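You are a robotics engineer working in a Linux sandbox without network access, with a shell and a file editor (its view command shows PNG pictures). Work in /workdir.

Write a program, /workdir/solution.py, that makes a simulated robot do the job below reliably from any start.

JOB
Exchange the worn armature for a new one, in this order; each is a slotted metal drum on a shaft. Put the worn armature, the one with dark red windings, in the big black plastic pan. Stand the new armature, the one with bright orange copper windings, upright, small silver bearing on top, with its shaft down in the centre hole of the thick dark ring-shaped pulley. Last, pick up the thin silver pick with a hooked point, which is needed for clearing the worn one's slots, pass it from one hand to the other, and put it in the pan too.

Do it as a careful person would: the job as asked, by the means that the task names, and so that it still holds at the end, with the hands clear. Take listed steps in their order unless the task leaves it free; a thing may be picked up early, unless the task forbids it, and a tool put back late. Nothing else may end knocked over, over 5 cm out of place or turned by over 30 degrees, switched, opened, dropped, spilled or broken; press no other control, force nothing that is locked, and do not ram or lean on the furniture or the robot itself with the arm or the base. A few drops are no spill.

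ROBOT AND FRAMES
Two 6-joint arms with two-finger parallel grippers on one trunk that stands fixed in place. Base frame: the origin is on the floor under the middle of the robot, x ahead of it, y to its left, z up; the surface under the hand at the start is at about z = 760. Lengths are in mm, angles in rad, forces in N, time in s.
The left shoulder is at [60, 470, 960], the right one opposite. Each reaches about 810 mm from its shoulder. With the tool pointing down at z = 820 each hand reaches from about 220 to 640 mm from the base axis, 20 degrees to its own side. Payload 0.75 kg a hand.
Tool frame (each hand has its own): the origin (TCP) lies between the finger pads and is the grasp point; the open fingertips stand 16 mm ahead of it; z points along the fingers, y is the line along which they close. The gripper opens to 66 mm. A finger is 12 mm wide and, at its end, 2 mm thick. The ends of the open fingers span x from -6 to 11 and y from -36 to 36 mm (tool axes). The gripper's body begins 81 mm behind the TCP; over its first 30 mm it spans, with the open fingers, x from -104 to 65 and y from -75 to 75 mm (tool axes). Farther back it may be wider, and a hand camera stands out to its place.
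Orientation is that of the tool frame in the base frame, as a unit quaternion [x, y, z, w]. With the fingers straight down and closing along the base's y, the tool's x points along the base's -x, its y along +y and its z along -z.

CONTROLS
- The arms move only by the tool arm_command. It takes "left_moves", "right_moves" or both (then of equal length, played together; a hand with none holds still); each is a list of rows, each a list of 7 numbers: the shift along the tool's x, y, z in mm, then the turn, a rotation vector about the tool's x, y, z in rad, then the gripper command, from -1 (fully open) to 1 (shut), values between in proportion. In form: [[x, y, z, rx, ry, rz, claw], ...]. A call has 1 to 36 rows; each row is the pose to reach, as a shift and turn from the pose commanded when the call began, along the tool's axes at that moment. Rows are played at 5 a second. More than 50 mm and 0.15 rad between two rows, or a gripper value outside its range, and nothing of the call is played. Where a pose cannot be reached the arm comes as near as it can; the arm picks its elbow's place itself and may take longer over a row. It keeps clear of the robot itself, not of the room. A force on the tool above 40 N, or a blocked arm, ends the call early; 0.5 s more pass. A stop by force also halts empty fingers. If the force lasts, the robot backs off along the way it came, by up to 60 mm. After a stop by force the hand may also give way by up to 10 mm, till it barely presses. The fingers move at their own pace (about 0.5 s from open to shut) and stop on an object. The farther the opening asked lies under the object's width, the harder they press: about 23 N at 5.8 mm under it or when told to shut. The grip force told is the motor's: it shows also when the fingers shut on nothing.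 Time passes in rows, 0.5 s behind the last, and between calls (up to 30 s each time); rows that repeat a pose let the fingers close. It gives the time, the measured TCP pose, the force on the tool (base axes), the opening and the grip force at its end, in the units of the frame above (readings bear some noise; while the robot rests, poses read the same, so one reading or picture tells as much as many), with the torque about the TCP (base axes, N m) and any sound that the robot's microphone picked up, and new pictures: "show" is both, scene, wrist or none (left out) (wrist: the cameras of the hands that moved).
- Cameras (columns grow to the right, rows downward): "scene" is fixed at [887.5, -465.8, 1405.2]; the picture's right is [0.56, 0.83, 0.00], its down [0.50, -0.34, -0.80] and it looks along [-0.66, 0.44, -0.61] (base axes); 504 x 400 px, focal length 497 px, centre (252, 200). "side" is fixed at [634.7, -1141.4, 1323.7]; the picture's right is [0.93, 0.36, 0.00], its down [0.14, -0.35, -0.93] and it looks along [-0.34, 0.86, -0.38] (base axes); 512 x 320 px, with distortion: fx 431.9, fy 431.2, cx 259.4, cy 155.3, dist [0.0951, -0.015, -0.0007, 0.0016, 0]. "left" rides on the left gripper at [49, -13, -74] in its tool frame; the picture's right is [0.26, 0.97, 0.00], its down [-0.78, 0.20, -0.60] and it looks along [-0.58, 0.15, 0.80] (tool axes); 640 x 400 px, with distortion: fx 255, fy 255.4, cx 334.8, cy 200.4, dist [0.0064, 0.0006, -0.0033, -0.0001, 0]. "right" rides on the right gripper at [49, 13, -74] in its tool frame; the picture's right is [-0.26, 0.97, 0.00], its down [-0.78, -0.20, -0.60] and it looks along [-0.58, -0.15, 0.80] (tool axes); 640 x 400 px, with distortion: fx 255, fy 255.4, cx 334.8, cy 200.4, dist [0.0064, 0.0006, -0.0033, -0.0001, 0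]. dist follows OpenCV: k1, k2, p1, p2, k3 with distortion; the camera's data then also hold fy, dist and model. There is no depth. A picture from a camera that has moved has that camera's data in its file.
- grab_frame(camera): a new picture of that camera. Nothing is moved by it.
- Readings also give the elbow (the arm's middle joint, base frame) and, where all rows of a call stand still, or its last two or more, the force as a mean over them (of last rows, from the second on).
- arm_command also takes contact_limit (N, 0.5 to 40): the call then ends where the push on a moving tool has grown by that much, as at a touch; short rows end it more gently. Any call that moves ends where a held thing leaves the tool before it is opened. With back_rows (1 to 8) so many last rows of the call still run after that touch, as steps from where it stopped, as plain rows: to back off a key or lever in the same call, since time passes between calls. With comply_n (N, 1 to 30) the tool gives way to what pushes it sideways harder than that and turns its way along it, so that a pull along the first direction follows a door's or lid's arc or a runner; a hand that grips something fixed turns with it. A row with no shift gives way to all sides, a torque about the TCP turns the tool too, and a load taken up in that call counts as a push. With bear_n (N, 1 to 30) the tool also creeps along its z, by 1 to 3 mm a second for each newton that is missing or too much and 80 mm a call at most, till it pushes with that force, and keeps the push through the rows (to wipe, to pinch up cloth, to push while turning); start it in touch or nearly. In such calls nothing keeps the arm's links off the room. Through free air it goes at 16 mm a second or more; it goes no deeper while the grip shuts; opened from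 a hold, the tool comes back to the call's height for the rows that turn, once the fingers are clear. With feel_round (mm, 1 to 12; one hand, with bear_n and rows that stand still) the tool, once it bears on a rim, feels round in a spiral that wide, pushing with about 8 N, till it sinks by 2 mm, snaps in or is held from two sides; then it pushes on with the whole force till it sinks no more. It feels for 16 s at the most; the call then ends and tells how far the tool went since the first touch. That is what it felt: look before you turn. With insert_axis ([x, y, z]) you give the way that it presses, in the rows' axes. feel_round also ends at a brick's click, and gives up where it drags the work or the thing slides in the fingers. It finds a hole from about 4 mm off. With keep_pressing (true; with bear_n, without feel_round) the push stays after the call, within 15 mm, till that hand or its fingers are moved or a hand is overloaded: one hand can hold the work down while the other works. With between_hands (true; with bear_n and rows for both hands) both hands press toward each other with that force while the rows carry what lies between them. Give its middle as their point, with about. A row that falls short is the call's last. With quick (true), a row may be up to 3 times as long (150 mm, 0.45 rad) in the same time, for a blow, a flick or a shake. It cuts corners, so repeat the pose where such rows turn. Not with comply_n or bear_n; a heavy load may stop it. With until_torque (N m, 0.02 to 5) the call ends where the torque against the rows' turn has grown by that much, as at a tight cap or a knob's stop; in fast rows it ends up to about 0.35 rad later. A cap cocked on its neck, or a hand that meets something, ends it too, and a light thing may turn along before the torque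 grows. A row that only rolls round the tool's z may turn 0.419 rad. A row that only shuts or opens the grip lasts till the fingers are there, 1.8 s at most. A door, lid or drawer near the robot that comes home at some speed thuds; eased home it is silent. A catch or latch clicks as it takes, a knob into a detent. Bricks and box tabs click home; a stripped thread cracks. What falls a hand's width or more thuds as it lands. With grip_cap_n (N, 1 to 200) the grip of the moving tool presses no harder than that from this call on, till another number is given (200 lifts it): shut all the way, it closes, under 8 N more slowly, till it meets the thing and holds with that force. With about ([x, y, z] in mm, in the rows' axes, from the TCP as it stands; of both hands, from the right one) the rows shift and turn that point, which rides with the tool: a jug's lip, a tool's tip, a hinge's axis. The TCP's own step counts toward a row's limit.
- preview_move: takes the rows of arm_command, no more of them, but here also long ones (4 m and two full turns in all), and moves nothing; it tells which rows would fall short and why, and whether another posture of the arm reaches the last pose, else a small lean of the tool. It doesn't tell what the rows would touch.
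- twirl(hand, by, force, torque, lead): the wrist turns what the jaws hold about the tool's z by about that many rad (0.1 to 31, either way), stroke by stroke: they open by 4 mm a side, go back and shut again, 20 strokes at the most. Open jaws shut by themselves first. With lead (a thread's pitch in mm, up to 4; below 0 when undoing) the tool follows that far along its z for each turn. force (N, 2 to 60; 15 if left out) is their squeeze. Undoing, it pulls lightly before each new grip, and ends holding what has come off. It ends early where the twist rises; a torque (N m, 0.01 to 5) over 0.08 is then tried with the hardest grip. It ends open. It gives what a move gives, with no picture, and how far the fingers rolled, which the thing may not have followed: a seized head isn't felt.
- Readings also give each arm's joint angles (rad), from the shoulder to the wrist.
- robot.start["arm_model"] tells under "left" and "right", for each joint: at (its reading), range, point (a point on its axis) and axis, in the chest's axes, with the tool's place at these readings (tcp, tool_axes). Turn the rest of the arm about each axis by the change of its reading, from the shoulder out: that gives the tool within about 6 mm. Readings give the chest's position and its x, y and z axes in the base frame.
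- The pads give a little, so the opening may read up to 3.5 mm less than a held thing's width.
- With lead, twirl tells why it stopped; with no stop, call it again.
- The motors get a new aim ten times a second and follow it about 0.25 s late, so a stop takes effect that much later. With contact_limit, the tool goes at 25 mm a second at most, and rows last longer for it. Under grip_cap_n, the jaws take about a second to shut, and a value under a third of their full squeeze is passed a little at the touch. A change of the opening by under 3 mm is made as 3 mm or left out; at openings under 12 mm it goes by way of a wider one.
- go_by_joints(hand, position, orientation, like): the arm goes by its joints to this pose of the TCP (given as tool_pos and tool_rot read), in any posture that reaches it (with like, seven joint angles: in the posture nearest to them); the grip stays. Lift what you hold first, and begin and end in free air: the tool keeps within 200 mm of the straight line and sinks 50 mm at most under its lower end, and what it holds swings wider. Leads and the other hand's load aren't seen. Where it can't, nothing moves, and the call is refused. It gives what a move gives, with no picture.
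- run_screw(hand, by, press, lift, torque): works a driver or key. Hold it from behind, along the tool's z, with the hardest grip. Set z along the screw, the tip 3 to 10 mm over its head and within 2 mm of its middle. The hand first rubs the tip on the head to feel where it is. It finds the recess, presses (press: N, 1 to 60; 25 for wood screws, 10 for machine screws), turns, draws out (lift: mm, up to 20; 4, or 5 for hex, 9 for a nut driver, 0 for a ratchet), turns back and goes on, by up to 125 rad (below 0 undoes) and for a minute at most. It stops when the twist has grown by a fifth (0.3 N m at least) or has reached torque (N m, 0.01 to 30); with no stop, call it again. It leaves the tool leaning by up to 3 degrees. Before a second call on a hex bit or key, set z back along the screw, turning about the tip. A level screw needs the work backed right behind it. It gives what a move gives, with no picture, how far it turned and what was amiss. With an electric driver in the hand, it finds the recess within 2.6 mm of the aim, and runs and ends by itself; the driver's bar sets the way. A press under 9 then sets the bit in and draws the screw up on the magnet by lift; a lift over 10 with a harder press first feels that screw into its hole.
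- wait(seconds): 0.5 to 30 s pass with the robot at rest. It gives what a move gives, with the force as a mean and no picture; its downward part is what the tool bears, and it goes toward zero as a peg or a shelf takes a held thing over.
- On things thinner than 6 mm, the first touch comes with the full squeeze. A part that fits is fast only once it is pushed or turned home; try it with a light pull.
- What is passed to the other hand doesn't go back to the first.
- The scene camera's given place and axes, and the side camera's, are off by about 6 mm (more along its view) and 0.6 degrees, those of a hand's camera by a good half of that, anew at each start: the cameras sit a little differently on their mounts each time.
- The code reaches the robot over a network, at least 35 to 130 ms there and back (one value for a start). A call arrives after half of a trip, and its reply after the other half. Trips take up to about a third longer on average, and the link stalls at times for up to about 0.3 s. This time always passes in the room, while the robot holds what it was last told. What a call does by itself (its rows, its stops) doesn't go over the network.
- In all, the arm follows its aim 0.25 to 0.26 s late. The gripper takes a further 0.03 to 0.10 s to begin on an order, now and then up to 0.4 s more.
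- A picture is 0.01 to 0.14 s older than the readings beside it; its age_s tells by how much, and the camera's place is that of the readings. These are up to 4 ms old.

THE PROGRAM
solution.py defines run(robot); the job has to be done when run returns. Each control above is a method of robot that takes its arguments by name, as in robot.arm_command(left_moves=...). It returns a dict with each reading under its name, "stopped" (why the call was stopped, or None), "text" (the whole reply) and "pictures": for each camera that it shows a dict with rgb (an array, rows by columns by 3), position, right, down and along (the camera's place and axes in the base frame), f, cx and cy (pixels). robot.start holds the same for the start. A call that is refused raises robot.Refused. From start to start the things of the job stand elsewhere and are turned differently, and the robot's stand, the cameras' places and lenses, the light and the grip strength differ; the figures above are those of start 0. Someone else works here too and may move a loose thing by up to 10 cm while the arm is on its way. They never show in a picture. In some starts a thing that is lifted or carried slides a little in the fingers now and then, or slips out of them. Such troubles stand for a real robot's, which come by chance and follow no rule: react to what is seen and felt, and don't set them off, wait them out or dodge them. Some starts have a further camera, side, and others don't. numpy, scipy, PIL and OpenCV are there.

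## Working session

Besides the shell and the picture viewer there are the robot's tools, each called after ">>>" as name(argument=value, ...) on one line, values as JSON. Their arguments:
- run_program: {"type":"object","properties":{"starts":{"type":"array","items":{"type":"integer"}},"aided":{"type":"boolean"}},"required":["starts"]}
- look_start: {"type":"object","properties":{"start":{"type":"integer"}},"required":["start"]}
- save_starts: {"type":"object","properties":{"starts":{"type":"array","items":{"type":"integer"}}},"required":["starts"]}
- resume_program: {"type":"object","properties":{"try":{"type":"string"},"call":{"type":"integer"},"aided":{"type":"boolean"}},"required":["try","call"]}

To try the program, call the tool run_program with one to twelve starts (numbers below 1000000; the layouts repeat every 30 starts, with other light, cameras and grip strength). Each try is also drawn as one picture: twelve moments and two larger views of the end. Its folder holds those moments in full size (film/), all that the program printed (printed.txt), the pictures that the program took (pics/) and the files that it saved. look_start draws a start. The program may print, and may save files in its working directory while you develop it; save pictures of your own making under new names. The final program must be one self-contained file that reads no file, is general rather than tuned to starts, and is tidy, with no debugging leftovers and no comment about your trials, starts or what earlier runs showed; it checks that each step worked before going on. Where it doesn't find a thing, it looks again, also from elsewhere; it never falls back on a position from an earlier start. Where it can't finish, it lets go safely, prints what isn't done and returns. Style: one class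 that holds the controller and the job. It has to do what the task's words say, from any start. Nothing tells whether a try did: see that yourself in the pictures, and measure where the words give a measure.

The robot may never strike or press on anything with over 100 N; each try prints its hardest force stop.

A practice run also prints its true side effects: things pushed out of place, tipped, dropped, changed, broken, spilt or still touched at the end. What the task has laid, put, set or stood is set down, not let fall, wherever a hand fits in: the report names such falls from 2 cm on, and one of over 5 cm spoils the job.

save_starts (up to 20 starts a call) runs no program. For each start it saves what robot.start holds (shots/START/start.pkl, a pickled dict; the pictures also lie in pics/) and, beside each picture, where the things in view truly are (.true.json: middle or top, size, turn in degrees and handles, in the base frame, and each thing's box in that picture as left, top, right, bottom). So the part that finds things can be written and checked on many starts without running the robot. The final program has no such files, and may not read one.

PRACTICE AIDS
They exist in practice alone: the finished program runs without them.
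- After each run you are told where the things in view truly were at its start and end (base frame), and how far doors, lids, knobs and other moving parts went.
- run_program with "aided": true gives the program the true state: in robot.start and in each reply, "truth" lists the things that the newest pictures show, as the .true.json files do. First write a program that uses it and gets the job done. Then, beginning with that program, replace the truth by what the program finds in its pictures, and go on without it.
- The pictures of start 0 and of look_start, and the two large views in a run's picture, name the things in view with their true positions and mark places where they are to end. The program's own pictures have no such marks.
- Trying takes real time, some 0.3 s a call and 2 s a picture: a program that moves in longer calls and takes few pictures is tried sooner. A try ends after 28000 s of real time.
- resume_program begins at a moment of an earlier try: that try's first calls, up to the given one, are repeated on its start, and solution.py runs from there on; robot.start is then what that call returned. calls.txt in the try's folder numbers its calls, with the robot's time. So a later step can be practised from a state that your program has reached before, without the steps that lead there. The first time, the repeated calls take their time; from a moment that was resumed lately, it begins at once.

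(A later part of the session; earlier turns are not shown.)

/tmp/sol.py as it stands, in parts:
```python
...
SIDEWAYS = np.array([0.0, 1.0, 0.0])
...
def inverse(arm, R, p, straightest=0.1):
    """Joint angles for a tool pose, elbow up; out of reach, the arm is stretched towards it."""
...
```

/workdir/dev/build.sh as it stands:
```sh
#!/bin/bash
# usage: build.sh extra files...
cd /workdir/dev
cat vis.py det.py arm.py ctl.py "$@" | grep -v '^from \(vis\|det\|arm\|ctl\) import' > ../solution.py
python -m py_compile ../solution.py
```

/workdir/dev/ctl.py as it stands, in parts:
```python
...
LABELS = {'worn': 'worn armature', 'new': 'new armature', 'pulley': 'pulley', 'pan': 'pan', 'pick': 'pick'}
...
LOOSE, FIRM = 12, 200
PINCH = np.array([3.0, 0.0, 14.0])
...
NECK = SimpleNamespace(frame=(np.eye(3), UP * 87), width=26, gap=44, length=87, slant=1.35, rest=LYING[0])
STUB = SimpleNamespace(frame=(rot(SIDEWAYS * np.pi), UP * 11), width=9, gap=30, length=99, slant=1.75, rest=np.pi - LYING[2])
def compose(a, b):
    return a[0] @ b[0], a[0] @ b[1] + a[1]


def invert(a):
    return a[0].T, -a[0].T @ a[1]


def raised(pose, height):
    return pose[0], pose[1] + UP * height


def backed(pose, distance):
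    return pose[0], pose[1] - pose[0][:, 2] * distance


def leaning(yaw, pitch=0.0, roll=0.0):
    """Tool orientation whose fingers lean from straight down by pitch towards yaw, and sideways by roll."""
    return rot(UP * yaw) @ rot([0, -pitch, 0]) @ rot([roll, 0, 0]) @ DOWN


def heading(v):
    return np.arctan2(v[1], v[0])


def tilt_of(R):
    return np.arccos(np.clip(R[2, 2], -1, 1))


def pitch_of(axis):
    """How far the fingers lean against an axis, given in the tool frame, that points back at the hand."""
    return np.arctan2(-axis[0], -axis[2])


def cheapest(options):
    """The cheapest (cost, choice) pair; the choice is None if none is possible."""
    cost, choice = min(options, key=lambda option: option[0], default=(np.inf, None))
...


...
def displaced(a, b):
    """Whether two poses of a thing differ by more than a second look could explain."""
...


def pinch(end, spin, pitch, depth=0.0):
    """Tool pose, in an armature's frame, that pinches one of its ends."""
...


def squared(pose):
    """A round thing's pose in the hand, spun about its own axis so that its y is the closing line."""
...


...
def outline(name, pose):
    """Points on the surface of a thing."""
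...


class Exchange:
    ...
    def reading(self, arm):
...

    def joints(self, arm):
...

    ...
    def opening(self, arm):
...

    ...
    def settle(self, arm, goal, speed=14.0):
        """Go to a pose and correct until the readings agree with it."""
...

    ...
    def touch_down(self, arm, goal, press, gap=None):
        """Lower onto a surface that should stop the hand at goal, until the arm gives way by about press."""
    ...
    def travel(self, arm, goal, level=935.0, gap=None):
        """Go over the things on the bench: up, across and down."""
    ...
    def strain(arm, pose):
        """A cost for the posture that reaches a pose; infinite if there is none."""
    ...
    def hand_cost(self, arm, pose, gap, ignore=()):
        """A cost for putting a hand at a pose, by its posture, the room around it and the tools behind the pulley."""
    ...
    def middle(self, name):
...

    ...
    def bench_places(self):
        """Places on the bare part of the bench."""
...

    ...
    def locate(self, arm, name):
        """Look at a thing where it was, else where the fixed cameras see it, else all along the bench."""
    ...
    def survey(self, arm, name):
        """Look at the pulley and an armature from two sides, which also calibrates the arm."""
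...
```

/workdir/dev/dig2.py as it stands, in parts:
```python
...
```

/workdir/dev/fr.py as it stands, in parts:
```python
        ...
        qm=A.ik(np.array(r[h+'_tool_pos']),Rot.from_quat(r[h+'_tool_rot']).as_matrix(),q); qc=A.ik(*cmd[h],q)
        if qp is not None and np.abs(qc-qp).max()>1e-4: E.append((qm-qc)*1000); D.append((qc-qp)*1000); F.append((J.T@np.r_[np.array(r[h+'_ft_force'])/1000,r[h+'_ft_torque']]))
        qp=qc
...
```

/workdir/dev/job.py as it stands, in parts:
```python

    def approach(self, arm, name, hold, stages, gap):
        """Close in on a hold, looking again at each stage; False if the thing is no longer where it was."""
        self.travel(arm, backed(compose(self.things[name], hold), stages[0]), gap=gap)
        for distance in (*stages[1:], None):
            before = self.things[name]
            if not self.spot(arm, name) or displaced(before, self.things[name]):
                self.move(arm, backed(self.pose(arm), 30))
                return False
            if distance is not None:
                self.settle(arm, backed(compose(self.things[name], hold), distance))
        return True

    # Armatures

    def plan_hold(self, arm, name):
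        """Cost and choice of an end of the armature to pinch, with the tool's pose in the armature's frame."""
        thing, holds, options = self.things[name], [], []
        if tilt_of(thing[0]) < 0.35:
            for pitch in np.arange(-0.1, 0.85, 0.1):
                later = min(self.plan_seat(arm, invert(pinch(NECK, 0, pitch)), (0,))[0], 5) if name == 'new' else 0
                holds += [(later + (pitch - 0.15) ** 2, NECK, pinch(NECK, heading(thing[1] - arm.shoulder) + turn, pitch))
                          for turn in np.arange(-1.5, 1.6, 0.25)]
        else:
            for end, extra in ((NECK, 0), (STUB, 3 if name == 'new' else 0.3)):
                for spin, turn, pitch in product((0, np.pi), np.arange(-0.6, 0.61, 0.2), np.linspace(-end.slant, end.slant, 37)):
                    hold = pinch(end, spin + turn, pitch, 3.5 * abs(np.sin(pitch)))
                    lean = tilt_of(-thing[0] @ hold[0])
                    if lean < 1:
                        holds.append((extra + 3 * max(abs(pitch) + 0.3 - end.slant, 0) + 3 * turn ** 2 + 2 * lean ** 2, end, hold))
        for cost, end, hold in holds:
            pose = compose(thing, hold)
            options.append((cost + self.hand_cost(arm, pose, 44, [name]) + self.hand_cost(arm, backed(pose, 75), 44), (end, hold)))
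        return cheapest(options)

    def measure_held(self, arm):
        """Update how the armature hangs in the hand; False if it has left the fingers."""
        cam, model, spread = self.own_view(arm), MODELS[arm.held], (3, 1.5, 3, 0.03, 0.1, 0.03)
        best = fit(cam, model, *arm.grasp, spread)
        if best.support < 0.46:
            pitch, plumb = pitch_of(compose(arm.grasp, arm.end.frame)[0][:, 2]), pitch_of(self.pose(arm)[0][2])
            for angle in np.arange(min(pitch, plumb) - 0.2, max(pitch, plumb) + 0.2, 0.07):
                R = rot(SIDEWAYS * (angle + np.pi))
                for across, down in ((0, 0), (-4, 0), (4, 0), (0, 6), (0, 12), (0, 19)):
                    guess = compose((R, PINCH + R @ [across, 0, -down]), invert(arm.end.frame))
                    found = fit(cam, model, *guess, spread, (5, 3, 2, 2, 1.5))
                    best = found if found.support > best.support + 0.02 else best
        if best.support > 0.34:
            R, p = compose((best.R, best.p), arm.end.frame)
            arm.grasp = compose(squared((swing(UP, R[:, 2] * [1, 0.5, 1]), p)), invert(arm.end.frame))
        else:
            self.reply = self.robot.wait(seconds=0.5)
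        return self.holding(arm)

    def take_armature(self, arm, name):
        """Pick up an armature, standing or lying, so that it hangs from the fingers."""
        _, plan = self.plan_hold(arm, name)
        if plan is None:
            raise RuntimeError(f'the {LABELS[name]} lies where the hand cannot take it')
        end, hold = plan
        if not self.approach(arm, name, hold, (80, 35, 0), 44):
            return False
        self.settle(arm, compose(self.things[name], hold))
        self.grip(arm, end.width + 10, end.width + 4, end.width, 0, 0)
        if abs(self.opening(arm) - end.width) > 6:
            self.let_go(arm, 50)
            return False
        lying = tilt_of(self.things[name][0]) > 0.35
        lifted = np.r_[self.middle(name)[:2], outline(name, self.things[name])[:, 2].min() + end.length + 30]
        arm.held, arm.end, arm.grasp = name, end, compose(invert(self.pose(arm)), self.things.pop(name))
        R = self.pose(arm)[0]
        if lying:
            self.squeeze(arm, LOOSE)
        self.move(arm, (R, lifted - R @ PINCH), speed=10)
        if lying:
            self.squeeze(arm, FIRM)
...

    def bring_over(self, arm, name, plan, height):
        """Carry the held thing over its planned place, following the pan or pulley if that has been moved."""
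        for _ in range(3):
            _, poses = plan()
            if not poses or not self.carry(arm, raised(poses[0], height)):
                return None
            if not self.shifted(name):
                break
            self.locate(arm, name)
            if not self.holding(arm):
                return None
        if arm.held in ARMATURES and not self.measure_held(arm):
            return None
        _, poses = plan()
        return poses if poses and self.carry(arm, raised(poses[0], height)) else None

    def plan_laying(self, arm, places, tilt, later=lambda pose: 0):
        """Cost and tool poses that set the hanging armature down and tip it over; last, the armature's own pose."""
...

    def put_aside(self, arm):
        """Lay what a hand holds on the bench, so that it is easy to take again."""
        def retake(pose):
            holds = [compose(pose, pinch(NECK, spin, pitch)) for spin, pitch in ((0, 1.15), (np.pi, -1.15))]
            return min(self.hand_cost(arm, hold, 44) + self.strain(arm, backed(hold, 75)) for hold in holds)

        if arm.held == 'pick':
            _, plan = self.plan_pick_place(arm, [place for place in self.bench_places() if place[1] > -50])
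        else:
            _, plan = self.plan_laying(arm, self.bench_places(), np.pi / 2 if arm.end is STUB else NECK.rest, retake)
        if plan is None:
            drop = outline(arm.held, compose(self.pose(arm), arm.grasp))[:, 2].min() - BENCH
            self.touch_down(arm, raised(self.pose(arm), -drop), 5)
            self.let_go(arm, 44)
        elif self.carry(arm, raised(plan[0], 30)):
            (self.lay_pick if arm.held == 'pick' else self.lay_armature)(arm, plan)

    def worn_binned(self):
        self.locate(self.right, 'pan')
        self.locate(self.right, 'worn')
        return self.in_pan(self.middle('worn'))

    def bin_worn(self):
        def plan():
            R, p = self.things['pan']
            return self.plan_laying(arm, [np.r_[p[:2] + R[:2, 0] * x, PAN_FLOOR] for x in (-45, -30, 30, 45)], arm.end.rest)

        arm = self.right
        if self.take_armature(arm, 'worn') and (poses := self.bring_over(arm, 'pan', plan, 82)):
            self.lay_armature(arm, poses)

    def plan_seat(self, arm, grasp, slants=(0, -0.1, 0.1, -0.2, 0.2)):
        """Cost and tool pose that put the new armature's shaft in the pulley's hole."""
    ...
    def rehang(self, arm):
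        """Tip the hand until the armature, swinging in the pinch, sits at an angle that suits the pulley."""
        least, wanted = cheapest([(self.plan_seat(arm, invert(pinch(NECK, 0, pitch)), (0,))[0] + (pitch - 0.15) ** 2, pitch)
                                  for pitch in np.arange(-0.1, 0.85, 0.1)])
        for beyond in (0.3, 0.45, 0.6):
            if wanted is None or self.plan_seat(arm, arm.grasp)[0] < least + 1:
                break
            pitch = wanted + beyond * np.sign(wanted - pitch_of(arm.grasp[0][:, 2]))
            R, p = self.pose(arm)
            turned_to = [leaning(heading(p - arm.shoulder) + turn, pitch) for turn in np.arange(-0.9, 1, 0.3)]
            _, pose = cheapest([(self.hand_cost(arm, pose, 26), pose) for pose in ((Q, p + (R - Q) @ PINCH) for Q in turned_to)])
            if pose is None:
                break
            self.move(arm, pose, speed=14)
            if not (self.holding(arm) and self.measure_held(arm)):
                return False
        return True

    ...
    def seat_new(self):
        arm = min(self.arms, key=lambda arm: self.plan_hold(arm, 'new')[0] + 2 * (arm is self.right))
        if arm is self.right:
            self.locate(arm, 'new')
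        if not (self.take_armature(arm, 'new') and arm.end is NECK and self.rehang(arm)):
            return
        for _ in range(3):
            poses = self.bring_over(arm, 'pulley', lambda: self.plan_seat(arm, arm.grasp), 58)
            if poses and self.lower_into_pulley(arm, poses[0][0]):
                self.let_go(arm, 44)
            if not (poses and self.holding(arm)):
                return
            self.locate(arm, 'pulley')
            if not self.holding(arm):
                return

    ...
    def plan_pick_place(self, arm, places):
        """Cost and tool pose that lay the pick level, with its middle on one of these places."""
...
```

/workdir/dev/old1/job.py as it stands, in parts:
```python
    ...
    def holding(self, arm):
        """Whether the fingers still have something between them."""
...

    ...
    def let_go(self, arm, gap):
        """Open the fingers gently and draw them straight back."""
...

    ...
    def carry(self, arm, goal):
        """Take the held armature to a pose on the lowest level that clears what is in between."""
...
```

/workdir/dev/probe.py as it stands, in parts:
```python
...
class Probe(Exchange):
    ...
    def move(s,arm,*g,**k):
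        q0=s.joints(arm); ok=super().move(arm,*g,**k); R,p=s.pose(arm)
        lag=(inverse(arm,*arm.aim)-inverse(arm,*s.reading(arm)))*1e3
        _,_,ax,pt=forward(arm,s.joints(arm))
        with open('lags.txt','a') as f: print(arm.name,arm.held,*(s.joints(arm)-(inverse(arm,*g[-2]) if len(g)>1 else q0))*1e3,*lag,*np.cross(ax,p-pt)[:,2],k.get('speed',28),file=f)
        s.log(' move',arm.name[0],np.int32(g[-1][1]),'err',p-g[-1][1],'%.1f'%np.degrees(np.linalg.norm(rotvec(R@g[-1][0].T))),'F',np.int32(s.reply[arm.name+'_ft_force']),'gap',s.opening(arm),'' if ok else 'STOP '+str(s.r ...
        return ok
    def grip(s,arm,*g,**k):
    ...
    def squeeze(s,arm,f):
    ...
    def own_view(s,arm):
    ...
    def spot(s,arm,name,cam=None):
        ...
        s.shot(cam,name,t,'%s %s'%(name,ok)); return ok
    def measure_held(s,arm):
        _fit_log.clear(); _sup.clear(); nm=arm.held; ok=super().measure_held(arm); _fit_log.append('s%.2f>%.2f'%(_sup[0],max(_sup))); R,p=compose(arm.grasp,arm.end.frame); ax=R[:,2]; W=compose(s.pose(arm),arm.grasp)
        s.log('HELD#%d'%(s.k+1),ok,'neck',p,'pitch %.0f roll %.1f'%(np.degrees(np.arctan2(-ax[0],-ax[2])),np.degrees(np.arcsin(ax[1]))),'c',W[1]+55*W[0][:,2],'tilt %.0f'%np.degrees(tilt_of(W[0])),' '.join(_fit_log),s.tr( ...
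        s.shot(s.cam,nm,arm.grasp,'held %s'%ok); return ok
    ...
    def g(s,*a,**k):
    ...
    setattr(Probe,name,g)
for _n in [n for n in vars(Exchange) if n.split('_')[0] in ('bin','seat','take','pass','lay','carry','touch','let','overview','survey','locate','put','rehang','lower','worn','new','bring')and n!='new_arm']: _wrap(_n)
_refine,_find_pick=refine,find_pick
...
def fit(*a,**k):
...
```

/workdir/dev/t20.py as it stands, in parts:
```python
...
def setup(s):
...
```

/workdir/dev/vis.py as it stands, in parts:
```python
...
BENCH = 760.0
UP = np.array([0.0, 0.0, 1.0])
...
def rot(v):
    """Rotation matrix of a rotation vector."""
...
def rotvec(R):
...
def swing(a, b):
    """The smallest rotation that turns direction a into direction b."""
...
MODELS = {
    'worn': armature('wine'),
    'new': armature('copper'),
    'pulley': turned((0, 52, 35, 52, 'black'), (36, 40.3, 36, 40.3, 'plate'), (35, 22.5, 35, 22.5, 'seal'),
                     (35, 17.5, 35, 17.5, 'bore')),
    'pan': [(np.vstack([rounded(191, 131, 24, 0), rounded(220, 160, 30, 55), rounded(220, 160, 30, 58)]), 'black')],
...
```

>>> resume_program(try="011_start17", call=37)

```text
start 17: the program ran to its end; ended at 73 s after 2 calls; force stops 2, the hardest at 40 N; side effects: armature is still touched; picture: runs/013_start17/film.png
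truly, at the start (base frame, mm): armature middle [423.0, -33.0, 815.0], turned -174.0 degrees; drain pan middle [360.0, -277.0, 789.0], turned 143.0 degrees; new armature middle [271.0, 190.0, 815.0], turned -12.0 degrees; pulley bore top [420.0, 100.0, 763.0], turned -90.0 degrees; hook pick middle [317.0, 5.0, 764.0], turned -62.0 degrees; new armature bearing middle [271.0, 190.0, 859.0], turned to -0.0 degrees (shut 0.0, open 360.0); armature bearing middle [423.0, -33.0, 859.0], turned to -0.0 degrees (shut 0.0, open 360.0); slot wedge middle [393.0, -16.0, 814.0], turned -174.0 degrees; pulley middle [420.0, 100.0, 778.0], turned -90.0 degrees; slot wedge middle [400.0, -8.0, 814.0], turned -174.0 degrees; pulley bearing middle [420.0, 100.0, 781.0], turned to -0.0 degrees (shut 0.0, open 360.0); compressor shaft middle [576.0, 254.0, 878.0], turned to -0.0 degrees (shut 0.0, open 360.0); socket wrench middle [534.0, 150.0, 768.0], turned 4.0 degrees; compressor middle [580.0, 261.0, 820.0], turned -90.0 degrees; cold chisel middle [629.0, 184.0, 770.0], turned 1.0 degrees; screwdriver middle [670.0, -151.0, 778.0], turned 17.0 degrees
truly, at the end (base frame, mm): armature middle [489.0, -3.0, 836.0], turned 53.0 degrees; drain pan middle [360.0, -277.0, 789.0], turned 143.0 degrees; new armature middle [271.0, 190.0, 815.0], turned -12.0 degrees; pulley bore top [420.0, 100.0, 763.0], turned -90.0 degrees; hook pick middle [317.0, 5.0, 764.0], turned -62.0 degrees; slot wedge middle [479.0, 30.0, 836.0], turned 53.0 degrees; slot wedge middle [469.0, 25.0, 837.0], turned 53.0 degrees; slot wedge middle [508.0, -31.0, 836.0], turned 53.0 degrees; slot wedge middle [461.0, 18.0, 837.0], turned 53.0 degrees; slot wedge middle [499.0, -36.0, 837.0], turned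 53.0 degrees; slot wedge middle [456.0, 8.0, 837.0], turned 53.0 degrees; slot wedge middle [488.0, -38.0, 837.0], turned 53.0 degrees; slot wedge middle [454.0, -2.0, 838.0], turned 53.0 degrees; slot wedge middle [468.0, -31.0, 838.0], turned 53.0 degrees; armature bearing middle [487.0, -4.0, 791.0], turned to -4.0 degrees (shut 0.0, open 360.0); pulley middle [420.0, 100.0, 778.0], turned -90.0 degrees
truly, parts that move: new armature bearing turns from 0 (shut) to 360 (open) degrees: -0 at the start, -0 to -0 on the way, -0 at the end; armature bearing turns from 0 (shut) to 360 (open) degrees: -0 at the start, -4 to -0 on the way, -4 at the end; pulley bearing turns from 0 (shut) to 360 (open) degrees: -0 at the start, -0 to -0 on the way, -0 at the end; compressor shaft turns from 0 (shut) to 360 (open) degrees: -0 at the start, -0 to -0 on the way, -0 at the end
[ 0.8556946   1.03301871  0.64960814 -0.12969791  1.03356827  0.19946442] [-20.6, -22.4, -6.1]
[ 0.85503252  1.02943573  0.64603716 -0.12985556  1.04053894  0.20181747] stopped in row 8 (right hand): the force on the tool passed its limit at 40 N (the readings are from after the stop); the commanded pose is now the measured one [4.991e+02 7.000e-01 9.056e+02] [-9.9, -11.7, -4.1]
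False stopped in row 3 (right hand): the force on the tool passed its limit at 40 N (the readings are from after the stop); the commanded pose is now the measured one
```

```bash
cd /workdir/dev; python - <<'E'
c=open('job.py').read()
def rep(a,b):
    global c
    assert a in c,a
    c=c.replace(a,b)
def between(a,b,new):
    global c
    i=c.index(a); j=c.index(b,i); c=c[:i]+new+c[j:]
between('    def approach(','    # Armatures','''    def approach(self, arm, name, hold, stages, gap):
        """Close in on a hold, looking again at each stage; False if the thing is no longer where it was."""
        for distance in stages:
            before, goal = self.things[name], backed(compose(self.things[name], hold), distance)
            if distance == stages[0]:
                self.travel(arm, goal, gap=gap)
            else:
                self.settle(arm, goal)
            hidden = distance == 0
            if not (self.spot(arm, name) or hidden) or displaced(before, self.things[name]):
                self.move(arm, backed(self.pose(arm), 30))
                return False
        return True

''')
rep('''                later = min(self.plan_seat(arm, invert(pinch(NECK, 0, pitch)), (0,))[0], 5) if name == 'new' else 0
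''','''                later = min(self.plan_seat(arm, invert(pinch(NECK, 0, pitch)), (0,))[0], 5) if name == 'new' else 0
''')
rep('''            pose = compose(thing, hold)
            options.append((cost + self.hand_cost(arm, pose, 44, [name]) + self.hand_cost(arm, backed(pose, 75), 44), (end, hold)))
        return cheapest(options)
''','''            pose = compose(thing, hold)
            cost += self.strain(arm, self.hoisted(name, end, pose[0], 60))
            if cost < np.inf:
                cost += self.hand_cost(arm, pose, end.gap, [name]) + self.hand_cost(arm, backed(pose, 75), end.gap)
                options.append((cost, (end, hold)))
        return cheapest(options)

    def hoisted(self, name, end, R, height):
        """Tool pose at which an armature hangs by this end at some height over where it rests."""
        floor = outline(name, self.things[name])[:, 2].min()
        return R, np.r_[self.middle(name)[:2], floor + end.length + height] - R @ PINCH
''')
between('    def measure_held(','    def bring_over(','''    def measure_held(self, arm):
        """Update how the armature hangs in the hand; False if it has left the fingers or cannot be made out."""
        cam, model, spread = self.own_view(arm), MODELS[arm.held], (3, 1.5, 3, 0.03, 0.1, 0.03)
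        fits = [fit(cam, model, *arm.grasp, spread)]
        if fits[0].support < 0.46:
            for angle, (across, down) in product(np.arange(-1.7, 1.71, 0.1), ((0, 0), (-4, 0), (4, 0), (0, 6), (0, 12), (0, 19))):
                R = rot(SIDEWAYS * (angle + np.pi))
                guess = compose((R, PINCH + R @ [across, 0, -down]), invert(arm.end.frame))
                fits.append(fit(cam, model, *guess, spread, (5, 3, 2, 2, 1.5)))
        best = max(fits, key=evidence)
        if evidence(best) > 18:
            R, p = compose((best.R, best.p), arm.end.frame)
            arm.grasp = compose(squared((swing(UP, R[:, 2] * [1, 0.5, 1]), p)), invert(arm.end.frame))
        else:
            self.reply = self.robot.wait(seconds=0.5)
        return self.holding(arm) and evidence(best) > 18

    def take_armature(self, arm, name):
        """Pick up an armature so that it hangs from the fingers; a lying one swings upright in a light grip."""
        _, plan = self.plan_hold(arm, name)
        if plan is None:
            raise RuntimeError(f'the {LABELS[name]} lies where no hand can take it')
        end, hold = plan
        if not self.approach(arm, name, hold, (80, 35, 0), end.gap):
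            return False
        self.settle(arm, compose(self.things[name], hold))
        self.grip(arm, end.width + 10, end.width + 4, end.width, 0, 0)
        if abs(self.opening(arm) - end.width) > 6:
            self.let_go(arm, max(end.gap, self.opening(arm) + 14))
            return False
        lying, lifted = tilt_of(self.things[name][0]) > 0.35, self.hoisted(name, end, self.pose(arm)[0], 25)
        arm.held, arm.end, arm.grasp = name, end, compose(invert(self.pose(arm)), self.things.pop(name))
        if lying:
            self.squeeze(arm, LOOSE)
        self.move(arm, lifted, speed=10)
        if lying:
            self.squeeze(arm, FIRM)
        return self.holding(arm) and self.measure_held(arm)

    def fetch(self, name, usual):
        """Take an armature with the hand that suits it best; that hand, or None if it did not work."""
        arm = min(self.arms, key=lambda arm: self.plan_hold(arm, name)[0] + 2.5 * (arm is not usual))
        if arm is not usual:
            self.survey(arm, name)
            self.locate(arm, name)
        return arm if self.take_armature(arm, name) else None

''')
between('    def put_aside(','    def worn_binned(','''    def put_aside(self, arm):
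        """Lay what a hand holds on the bench, so that it is easy to take again."""
        def retake(pose):
            taker = self.right if arm.held == 'worn' else arm
            holds = [compose(pose, pinch(NECK, spin, pitch)) for spin, pitch in ((0, 1.15), (np.pi, -1.15))]
            return min(self.hand_cost(taker, hold, 44) + self.strain(taker, raised(hold, 90)) for hold in holds)

        if arm.held == 'pick':
            _, plan = self.plan_pick_place(arm, [place for place in self.bench_places() if place[1] > -50])
        else:
            _, plan = self.plan_laying(arm, self.bench_places(), np.pi / 2 if arm.end is STUB else NECK.rest, retake)
        if plan and self.carry(arm, raised(plan[0], 30)):
            (self.lay_pick if arm.held == 'pick' else self.lay_armature)(arm, plan)
        elif self.holding(arm):
            drop = outline(arm.held, compose(self.pose(arm), arm.grasp))[:, 2].min() - BENCH
            self.touch_down(arm, raised(self.pose(arm), -drop), 5)
            self.let_go(arm, 44)

''')
rep('''        if self.take_armature(arm, 'worn') and (poses''','''        if self.fetch('worn', arm) is arm and (poses''')
between('        for beyond in (0.3','            if not (self.holding(arm) and self.measure_held(arm)):\n                return False\n        return True','''        for beyond in (0.4, 0.6):
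            if wanted is None or self.plan_seat(arm, arm.grasp)[0] < least + 1.5:
                break
            pitch = wanted + beyond * np.sign(wanted - pitch_of(arm.grasp[0][:, 2]))
            R, p = self.pose(arm)
            turned_to = [leaning(heading(p - arm.shoulder) + turn, pitch) for turn in np.arange(-1.2, 1.3, 0.3)]
            poses = [(Q, p + (R - Q) @ PINCH) for Q in turned_to]
            _, pose = cheapest([(self.hand_cost(arm, pose, 26) + np.linalg.norm(rotvec(R.T @ pose[0])) / 2, pose) for pose in poses])
            if pose is None:
                break
            self.move(arm, pose, speed=18)
            self.squeeze(arm, LOOSE)
            self.squeeze(arm, FIRM)
''')
between('''        arm = min(self.arms, key=lambda arm: self.plan_hold(arm, 'new')''','''        for _ in range(3):
            poses = self.bring_over(arm, 'pulley\'''','''        arm = self.fetch('new', self.left)
        if not (arm and arm.end is NECK and self.rehang(arm)):
            return
''')
rep('''        best = max(fits, key=lambda found: (found.support - 0.3) * len(found.found))
        if best.support > 0.42''','''        best = max(fits, key=lambda found: evidence(found, 0.3))
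        if best.support > 0.42''')
rep('''            self.let_go(arm, 44)

    def put_aside''','''            self.let_go(arm, arm.end.gap)

    def put_aside''')
open('job.py','w').write(c)
c=open('vis.py').read()
rep('''def mount_error(''','''def evidence(found, chance=0.22):
    """How many of a fit's outline points lie on edges, beyond those that would by chance."""
    return (found.support - chance) * len(found.found)


def mount_error(''')
open('vis.py','w').write(c)
c=open('probe.py').read()
rep('''        with open('lags.txt','a') as f: print(arm.name,arm.held,*(s.joints(arm)-(inverse(arm,*g[-2]) if len(g)>1 else q0))*1e3,*lag,*np.cross(ax,p-pt)[:,2],k.get('speed',28),file=f)
''','''        with open('lags.txt','a') as f: print(arm.name,arm.held,int(ok),*inverse(arm,*s.reading(arm)),*lag,*s.reply[arm.name+'_ft_force'],*s.reply[arm.name+'_ft_torque'],file=f)
''')
rep("""'F',np.int32(s.reply[arm.name+'_ft_force']),'gap',s.opening(arm),'' if ok else 'STOP '+str(s.reply['stopped'] or s.reply['text'][:200]))""","""'F',np.int32(s.reply[arm.name+'_ft_force']),'gap',s.opening(arm),'bend',float(s.joints(arm)[2]),'' if ok else 'STOP '+str(s.reply['stopped'] or s.reply['text'].split('\\n')[-1][:200]))""")
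rep("'rehang','lower'","'rehang','draw','lower'")
open('probe.py','w').write(c)
E
cat > t23.py <<'E'
from t20 import *
for s in range(30):
    X=setup(s); out=[]
    if len(X.things)<5: continue
    c,(end,hold)=X.plan_hold(X.right,'worn'); t=compose(X.things['worn'],hold)
    out+=['worn c%.1f lean %2.0f bend %.2f'%(c,np.degrees(tilt_of(-t[0])),inverse(X.right,*X.hoisted('worn',end,t[0],60))[2])]
    cl=X.plan_hold(X.left,'worn')[0]; out+=['L%.1f'%cl]
    del X.things['worn']
    c,(end,hold)=X.plan_hold(X.left,'new'); t=compose(X.things['new'],hold)
    out+=['new c%.1f lean %2.0f bend %.2f R%.1f'%(c,np.degrees(tilt_of(-t[0])),inverse(X.left,*X.hoisted('new',end,t[0],60))[2],X.plan_hold(X.right,'new')[0])]
    del X.things['new']
    c,(t,)=X.plan_seat(X.left,invert(hold)); out+=['seat c%.1f lean %2.0f bend %.2f'%(c,np.degrees(tilt_of(-t[0])),inverse(X.left,*raised(t,58))[2])]
    print(s,*out)
E
python t23.py; python t20.py | tail -22
```

```text
0 worn c0.0 lean  6 bend 1.05 L0.5 new c0.1 lean 11 bend 2.05 Rinf seat c0.1 lean 11 bend 0.96
1 worn c0.0 lean 17 bend 1.01 L0.2 new c0.0 lean  6 bend 1.73 Rinf seat c0.0 lean  6 bend 1.06
2 worn c0.0 lean  6 bend 1.26 Linf new c0.8 lean 40 bend 1.71 R0.3 seat c0.2 lean 40 bend 0.95
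3 worn c0.1 lean 23 bend 1.08 L8.1 new c0.2 lean 23 bend 2.02 Rinf seat c0.0 lean 23 bend 1.03
4 worn c0.0 lean 17 bend 1.06 L0.4 new c0.0 lean  6 bend 1.73 Rinf seat c0.0 lean  6 bend 1.06
5 worn c0.0 lean  6 bend 1.49 Linf new c1.3 lean 46 bend 1.12 R0.2 seat c0.3 lean 46 bend 0.94
6 worn c0.0 lean 11 bend 1.06 L0.2 new c0.1 lean 23 bend 1.72 Rinf seat c0.0 lean 23 bend 1.03
7 worn c0.0 lean 17 bend 1.05 L0.1 new c0.0 lean  6 bend 1.54 Rinf seat c0.0 lean  6 bend 1.06
8 worn c0.0 lean 11 bend 1.03 Linf new c0.8 lean 40 bend 1.73 R2.5 seat c0.2 lean 40 bend 0.95
9 worn c0.0 lean  6 bend 1.66 Linf new c0.8 lean 40 bend 1.50 R17.1 seat c0.2 lean 40 bend 0.95
10 worn c0.1 lean 23 bend 1.06 L1.5 new c0.2 lean 23 bend 2.01 Rinf seat c0.0 lean 23 bend 1.03
11 worn c0.0 lean  6 bend 1.62 L0.5 new c0.1 lean 23 bend 1.72 R1.2 seat c0.0 lean 23 bend 1.00
12 worn c0.0 lean  6 bend 1.22 Linf new c0.8 lean 40 bend 1.61 R0.1 seat c0.2 lean 40 bend 0.95
13 worn c0.0 lean 11 bend 1.08 Linf new c0.1 lean 23 bend 1.71 Rinf seat c0.0 lean 23 bend 1.03
14 worn c0.0 lean 11 bend 1.11 L0.0 new c0.0 lean  6 bend 1.95 Rinf seat c0.0 lean  6 bend 1.06
15 worn c0.0 lean  6 bend 1.39 L0.5 new c0.2 lean 23 bend 1.90 Rinf seat c0.0 lean 23 bend 1.00
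16 worn c0.0 lean 17 bend 1.08 L2.4 new c0.2 lean 23 bend 1.87 Rinf seat c0.0 lean 23 bend 1.03
17 worn c0.0 lean 17 bend 1.01 L0.2 new c0.0 lean  6 bend 1.83 R1.8 seat c0.0 lean  6 bend 1.06
18 worn c0.0 lean  6 bend 1.37 L0.5 new c0.2 lean 23 bend 1.87 R8.4 seat c0.0 lean 23 bend 1.00
19 worn c0.0 lean 11 bend 1.15 L0.3 new c0.2 lean 23 bend 1.97 Rinf seat c0.0 lean 23 bend 1.03
20 worn c0.0 lean  6 bend 1.42 Linf new c1.1 lean 46 bend 1.20 R6.7 seat c0.3 lean 46 bend 0.94
21 worn c0.0 lean  6 bend 1.05 Linf new c0.8 lean 40 bend 1.70 R0.7 seat c0.2 lean 40 bend 0.95
22 worn c0.0 lean 11 bend 1.16 L0.8 new c0.2 lean 23 bend 2.04 Rinf seat c0.0 lean 23 bend 1.03
23 worn c0.0 lean 17 bend 1.08 L6.1 new c0.2 lean 23 bend 1.83 R14.4 seat c0.0 lean 23 bend 1.03
24 worn c0.0 lean  6 bend 1.07 L0.5 new c0.0 lean 17 bend 1.64 Rinf seat c0.0 lean 17 bend 1.10
25 worn c0.0 lean 11 bend 1.00 L0.5 new c0.2 lean 23 bend 2.01 Rinf seat c0.0 lean 23 bend 1.03
26 worn c0.0 lean  6 bend 1.06 Linf new c0.8 lean 40 bend 1.49 R0.1 seat c0.2 lean 40 bend 0.95
27 worn c0.1 lean 29 bend 1.04 L0.2 new c0.0 lean  6 bend 1.91 Rinf seat c0.0 lean  6 bend 1.06
28 worn c0.0 lean 17 bend 1.10 L0.4 new c0.2 lean 23 bend 2.02 Rinf seat c0.0 lean 23 bend 1.03
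29 worn c0.1 lean 23 bend 1.03 L0.2 new c0.0 lean  6 bend 1.97 Rinf seat c0.0 lean  6 bend 1.06
15 ('new', 124, 'left', 'neck') cost 3.0 lean 48 hang 23 liftstrain 0.2 next 0.0
18 ('worn', 124, 'right', 'stub') cost 0.4 lean 1 hang 23 liftstrain 0.0 next 1.3
18 ('new', 124, 'left', 'stub') cost 3.0 lean 1 hang 23 liftstrain 0.0 next 0.5
21 ('worn', 52, 'right', 'neck') cost 0.2 lean 3 hang 23 liftstrain 0.0 next 0.9
21 ('new', 124, 'left', 'stub') cost 3.1 lean 1 hang 23 liftstrain 0.0 next 0.3
24 ('worn', 124, 'right', 'stub') cost 0.5 lean 5 hang 23 liftstrain 0.0 next 1.0
24 ('new', 90, 'left', 'stub') cost 3.3 lean 12 hang 23 liftstrain 0.0 next 0.8
27 ('worn', 124, 'right', 'stub') cost 0.4 lean 1 hang 23 liftstrain 0.0 next 0.8
27 ('new', 124, 'left', 'stub') cost 3.0 lean 1 hang 23 liftstrain 0.0 next 0.5
('new', 124, 'left', 'neck', True) 4
('new', 124, 'left', 'stub', True) 31
('new', 52, 'left', 'neck', False) 6
('new', 52, 'left', 'neck', True) 3
('new', 90, 'left', 'neck', False) 2
('new', 90, 'left', 'neck', True) 7
('new', 90, 'left', 'stub', True) 6
('new', 90, 'right', 'neck', True) 1
('worn', 124, 'right', 'stub', True) 38
('worn', 52, 'right', 'neck', True) 8
('worn', 90, 'right', 'neck', True) 4
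('worn', 90, 'right', 'stub', True) 10
Counter({'aside': 0.8, 'hold': 0.2, 'pan': 0.1, 'seat': 0})
```

```bash
cd /workdir/dev
./build.sh job.py probe.py x_topple.py
```

```text
(no output)
```

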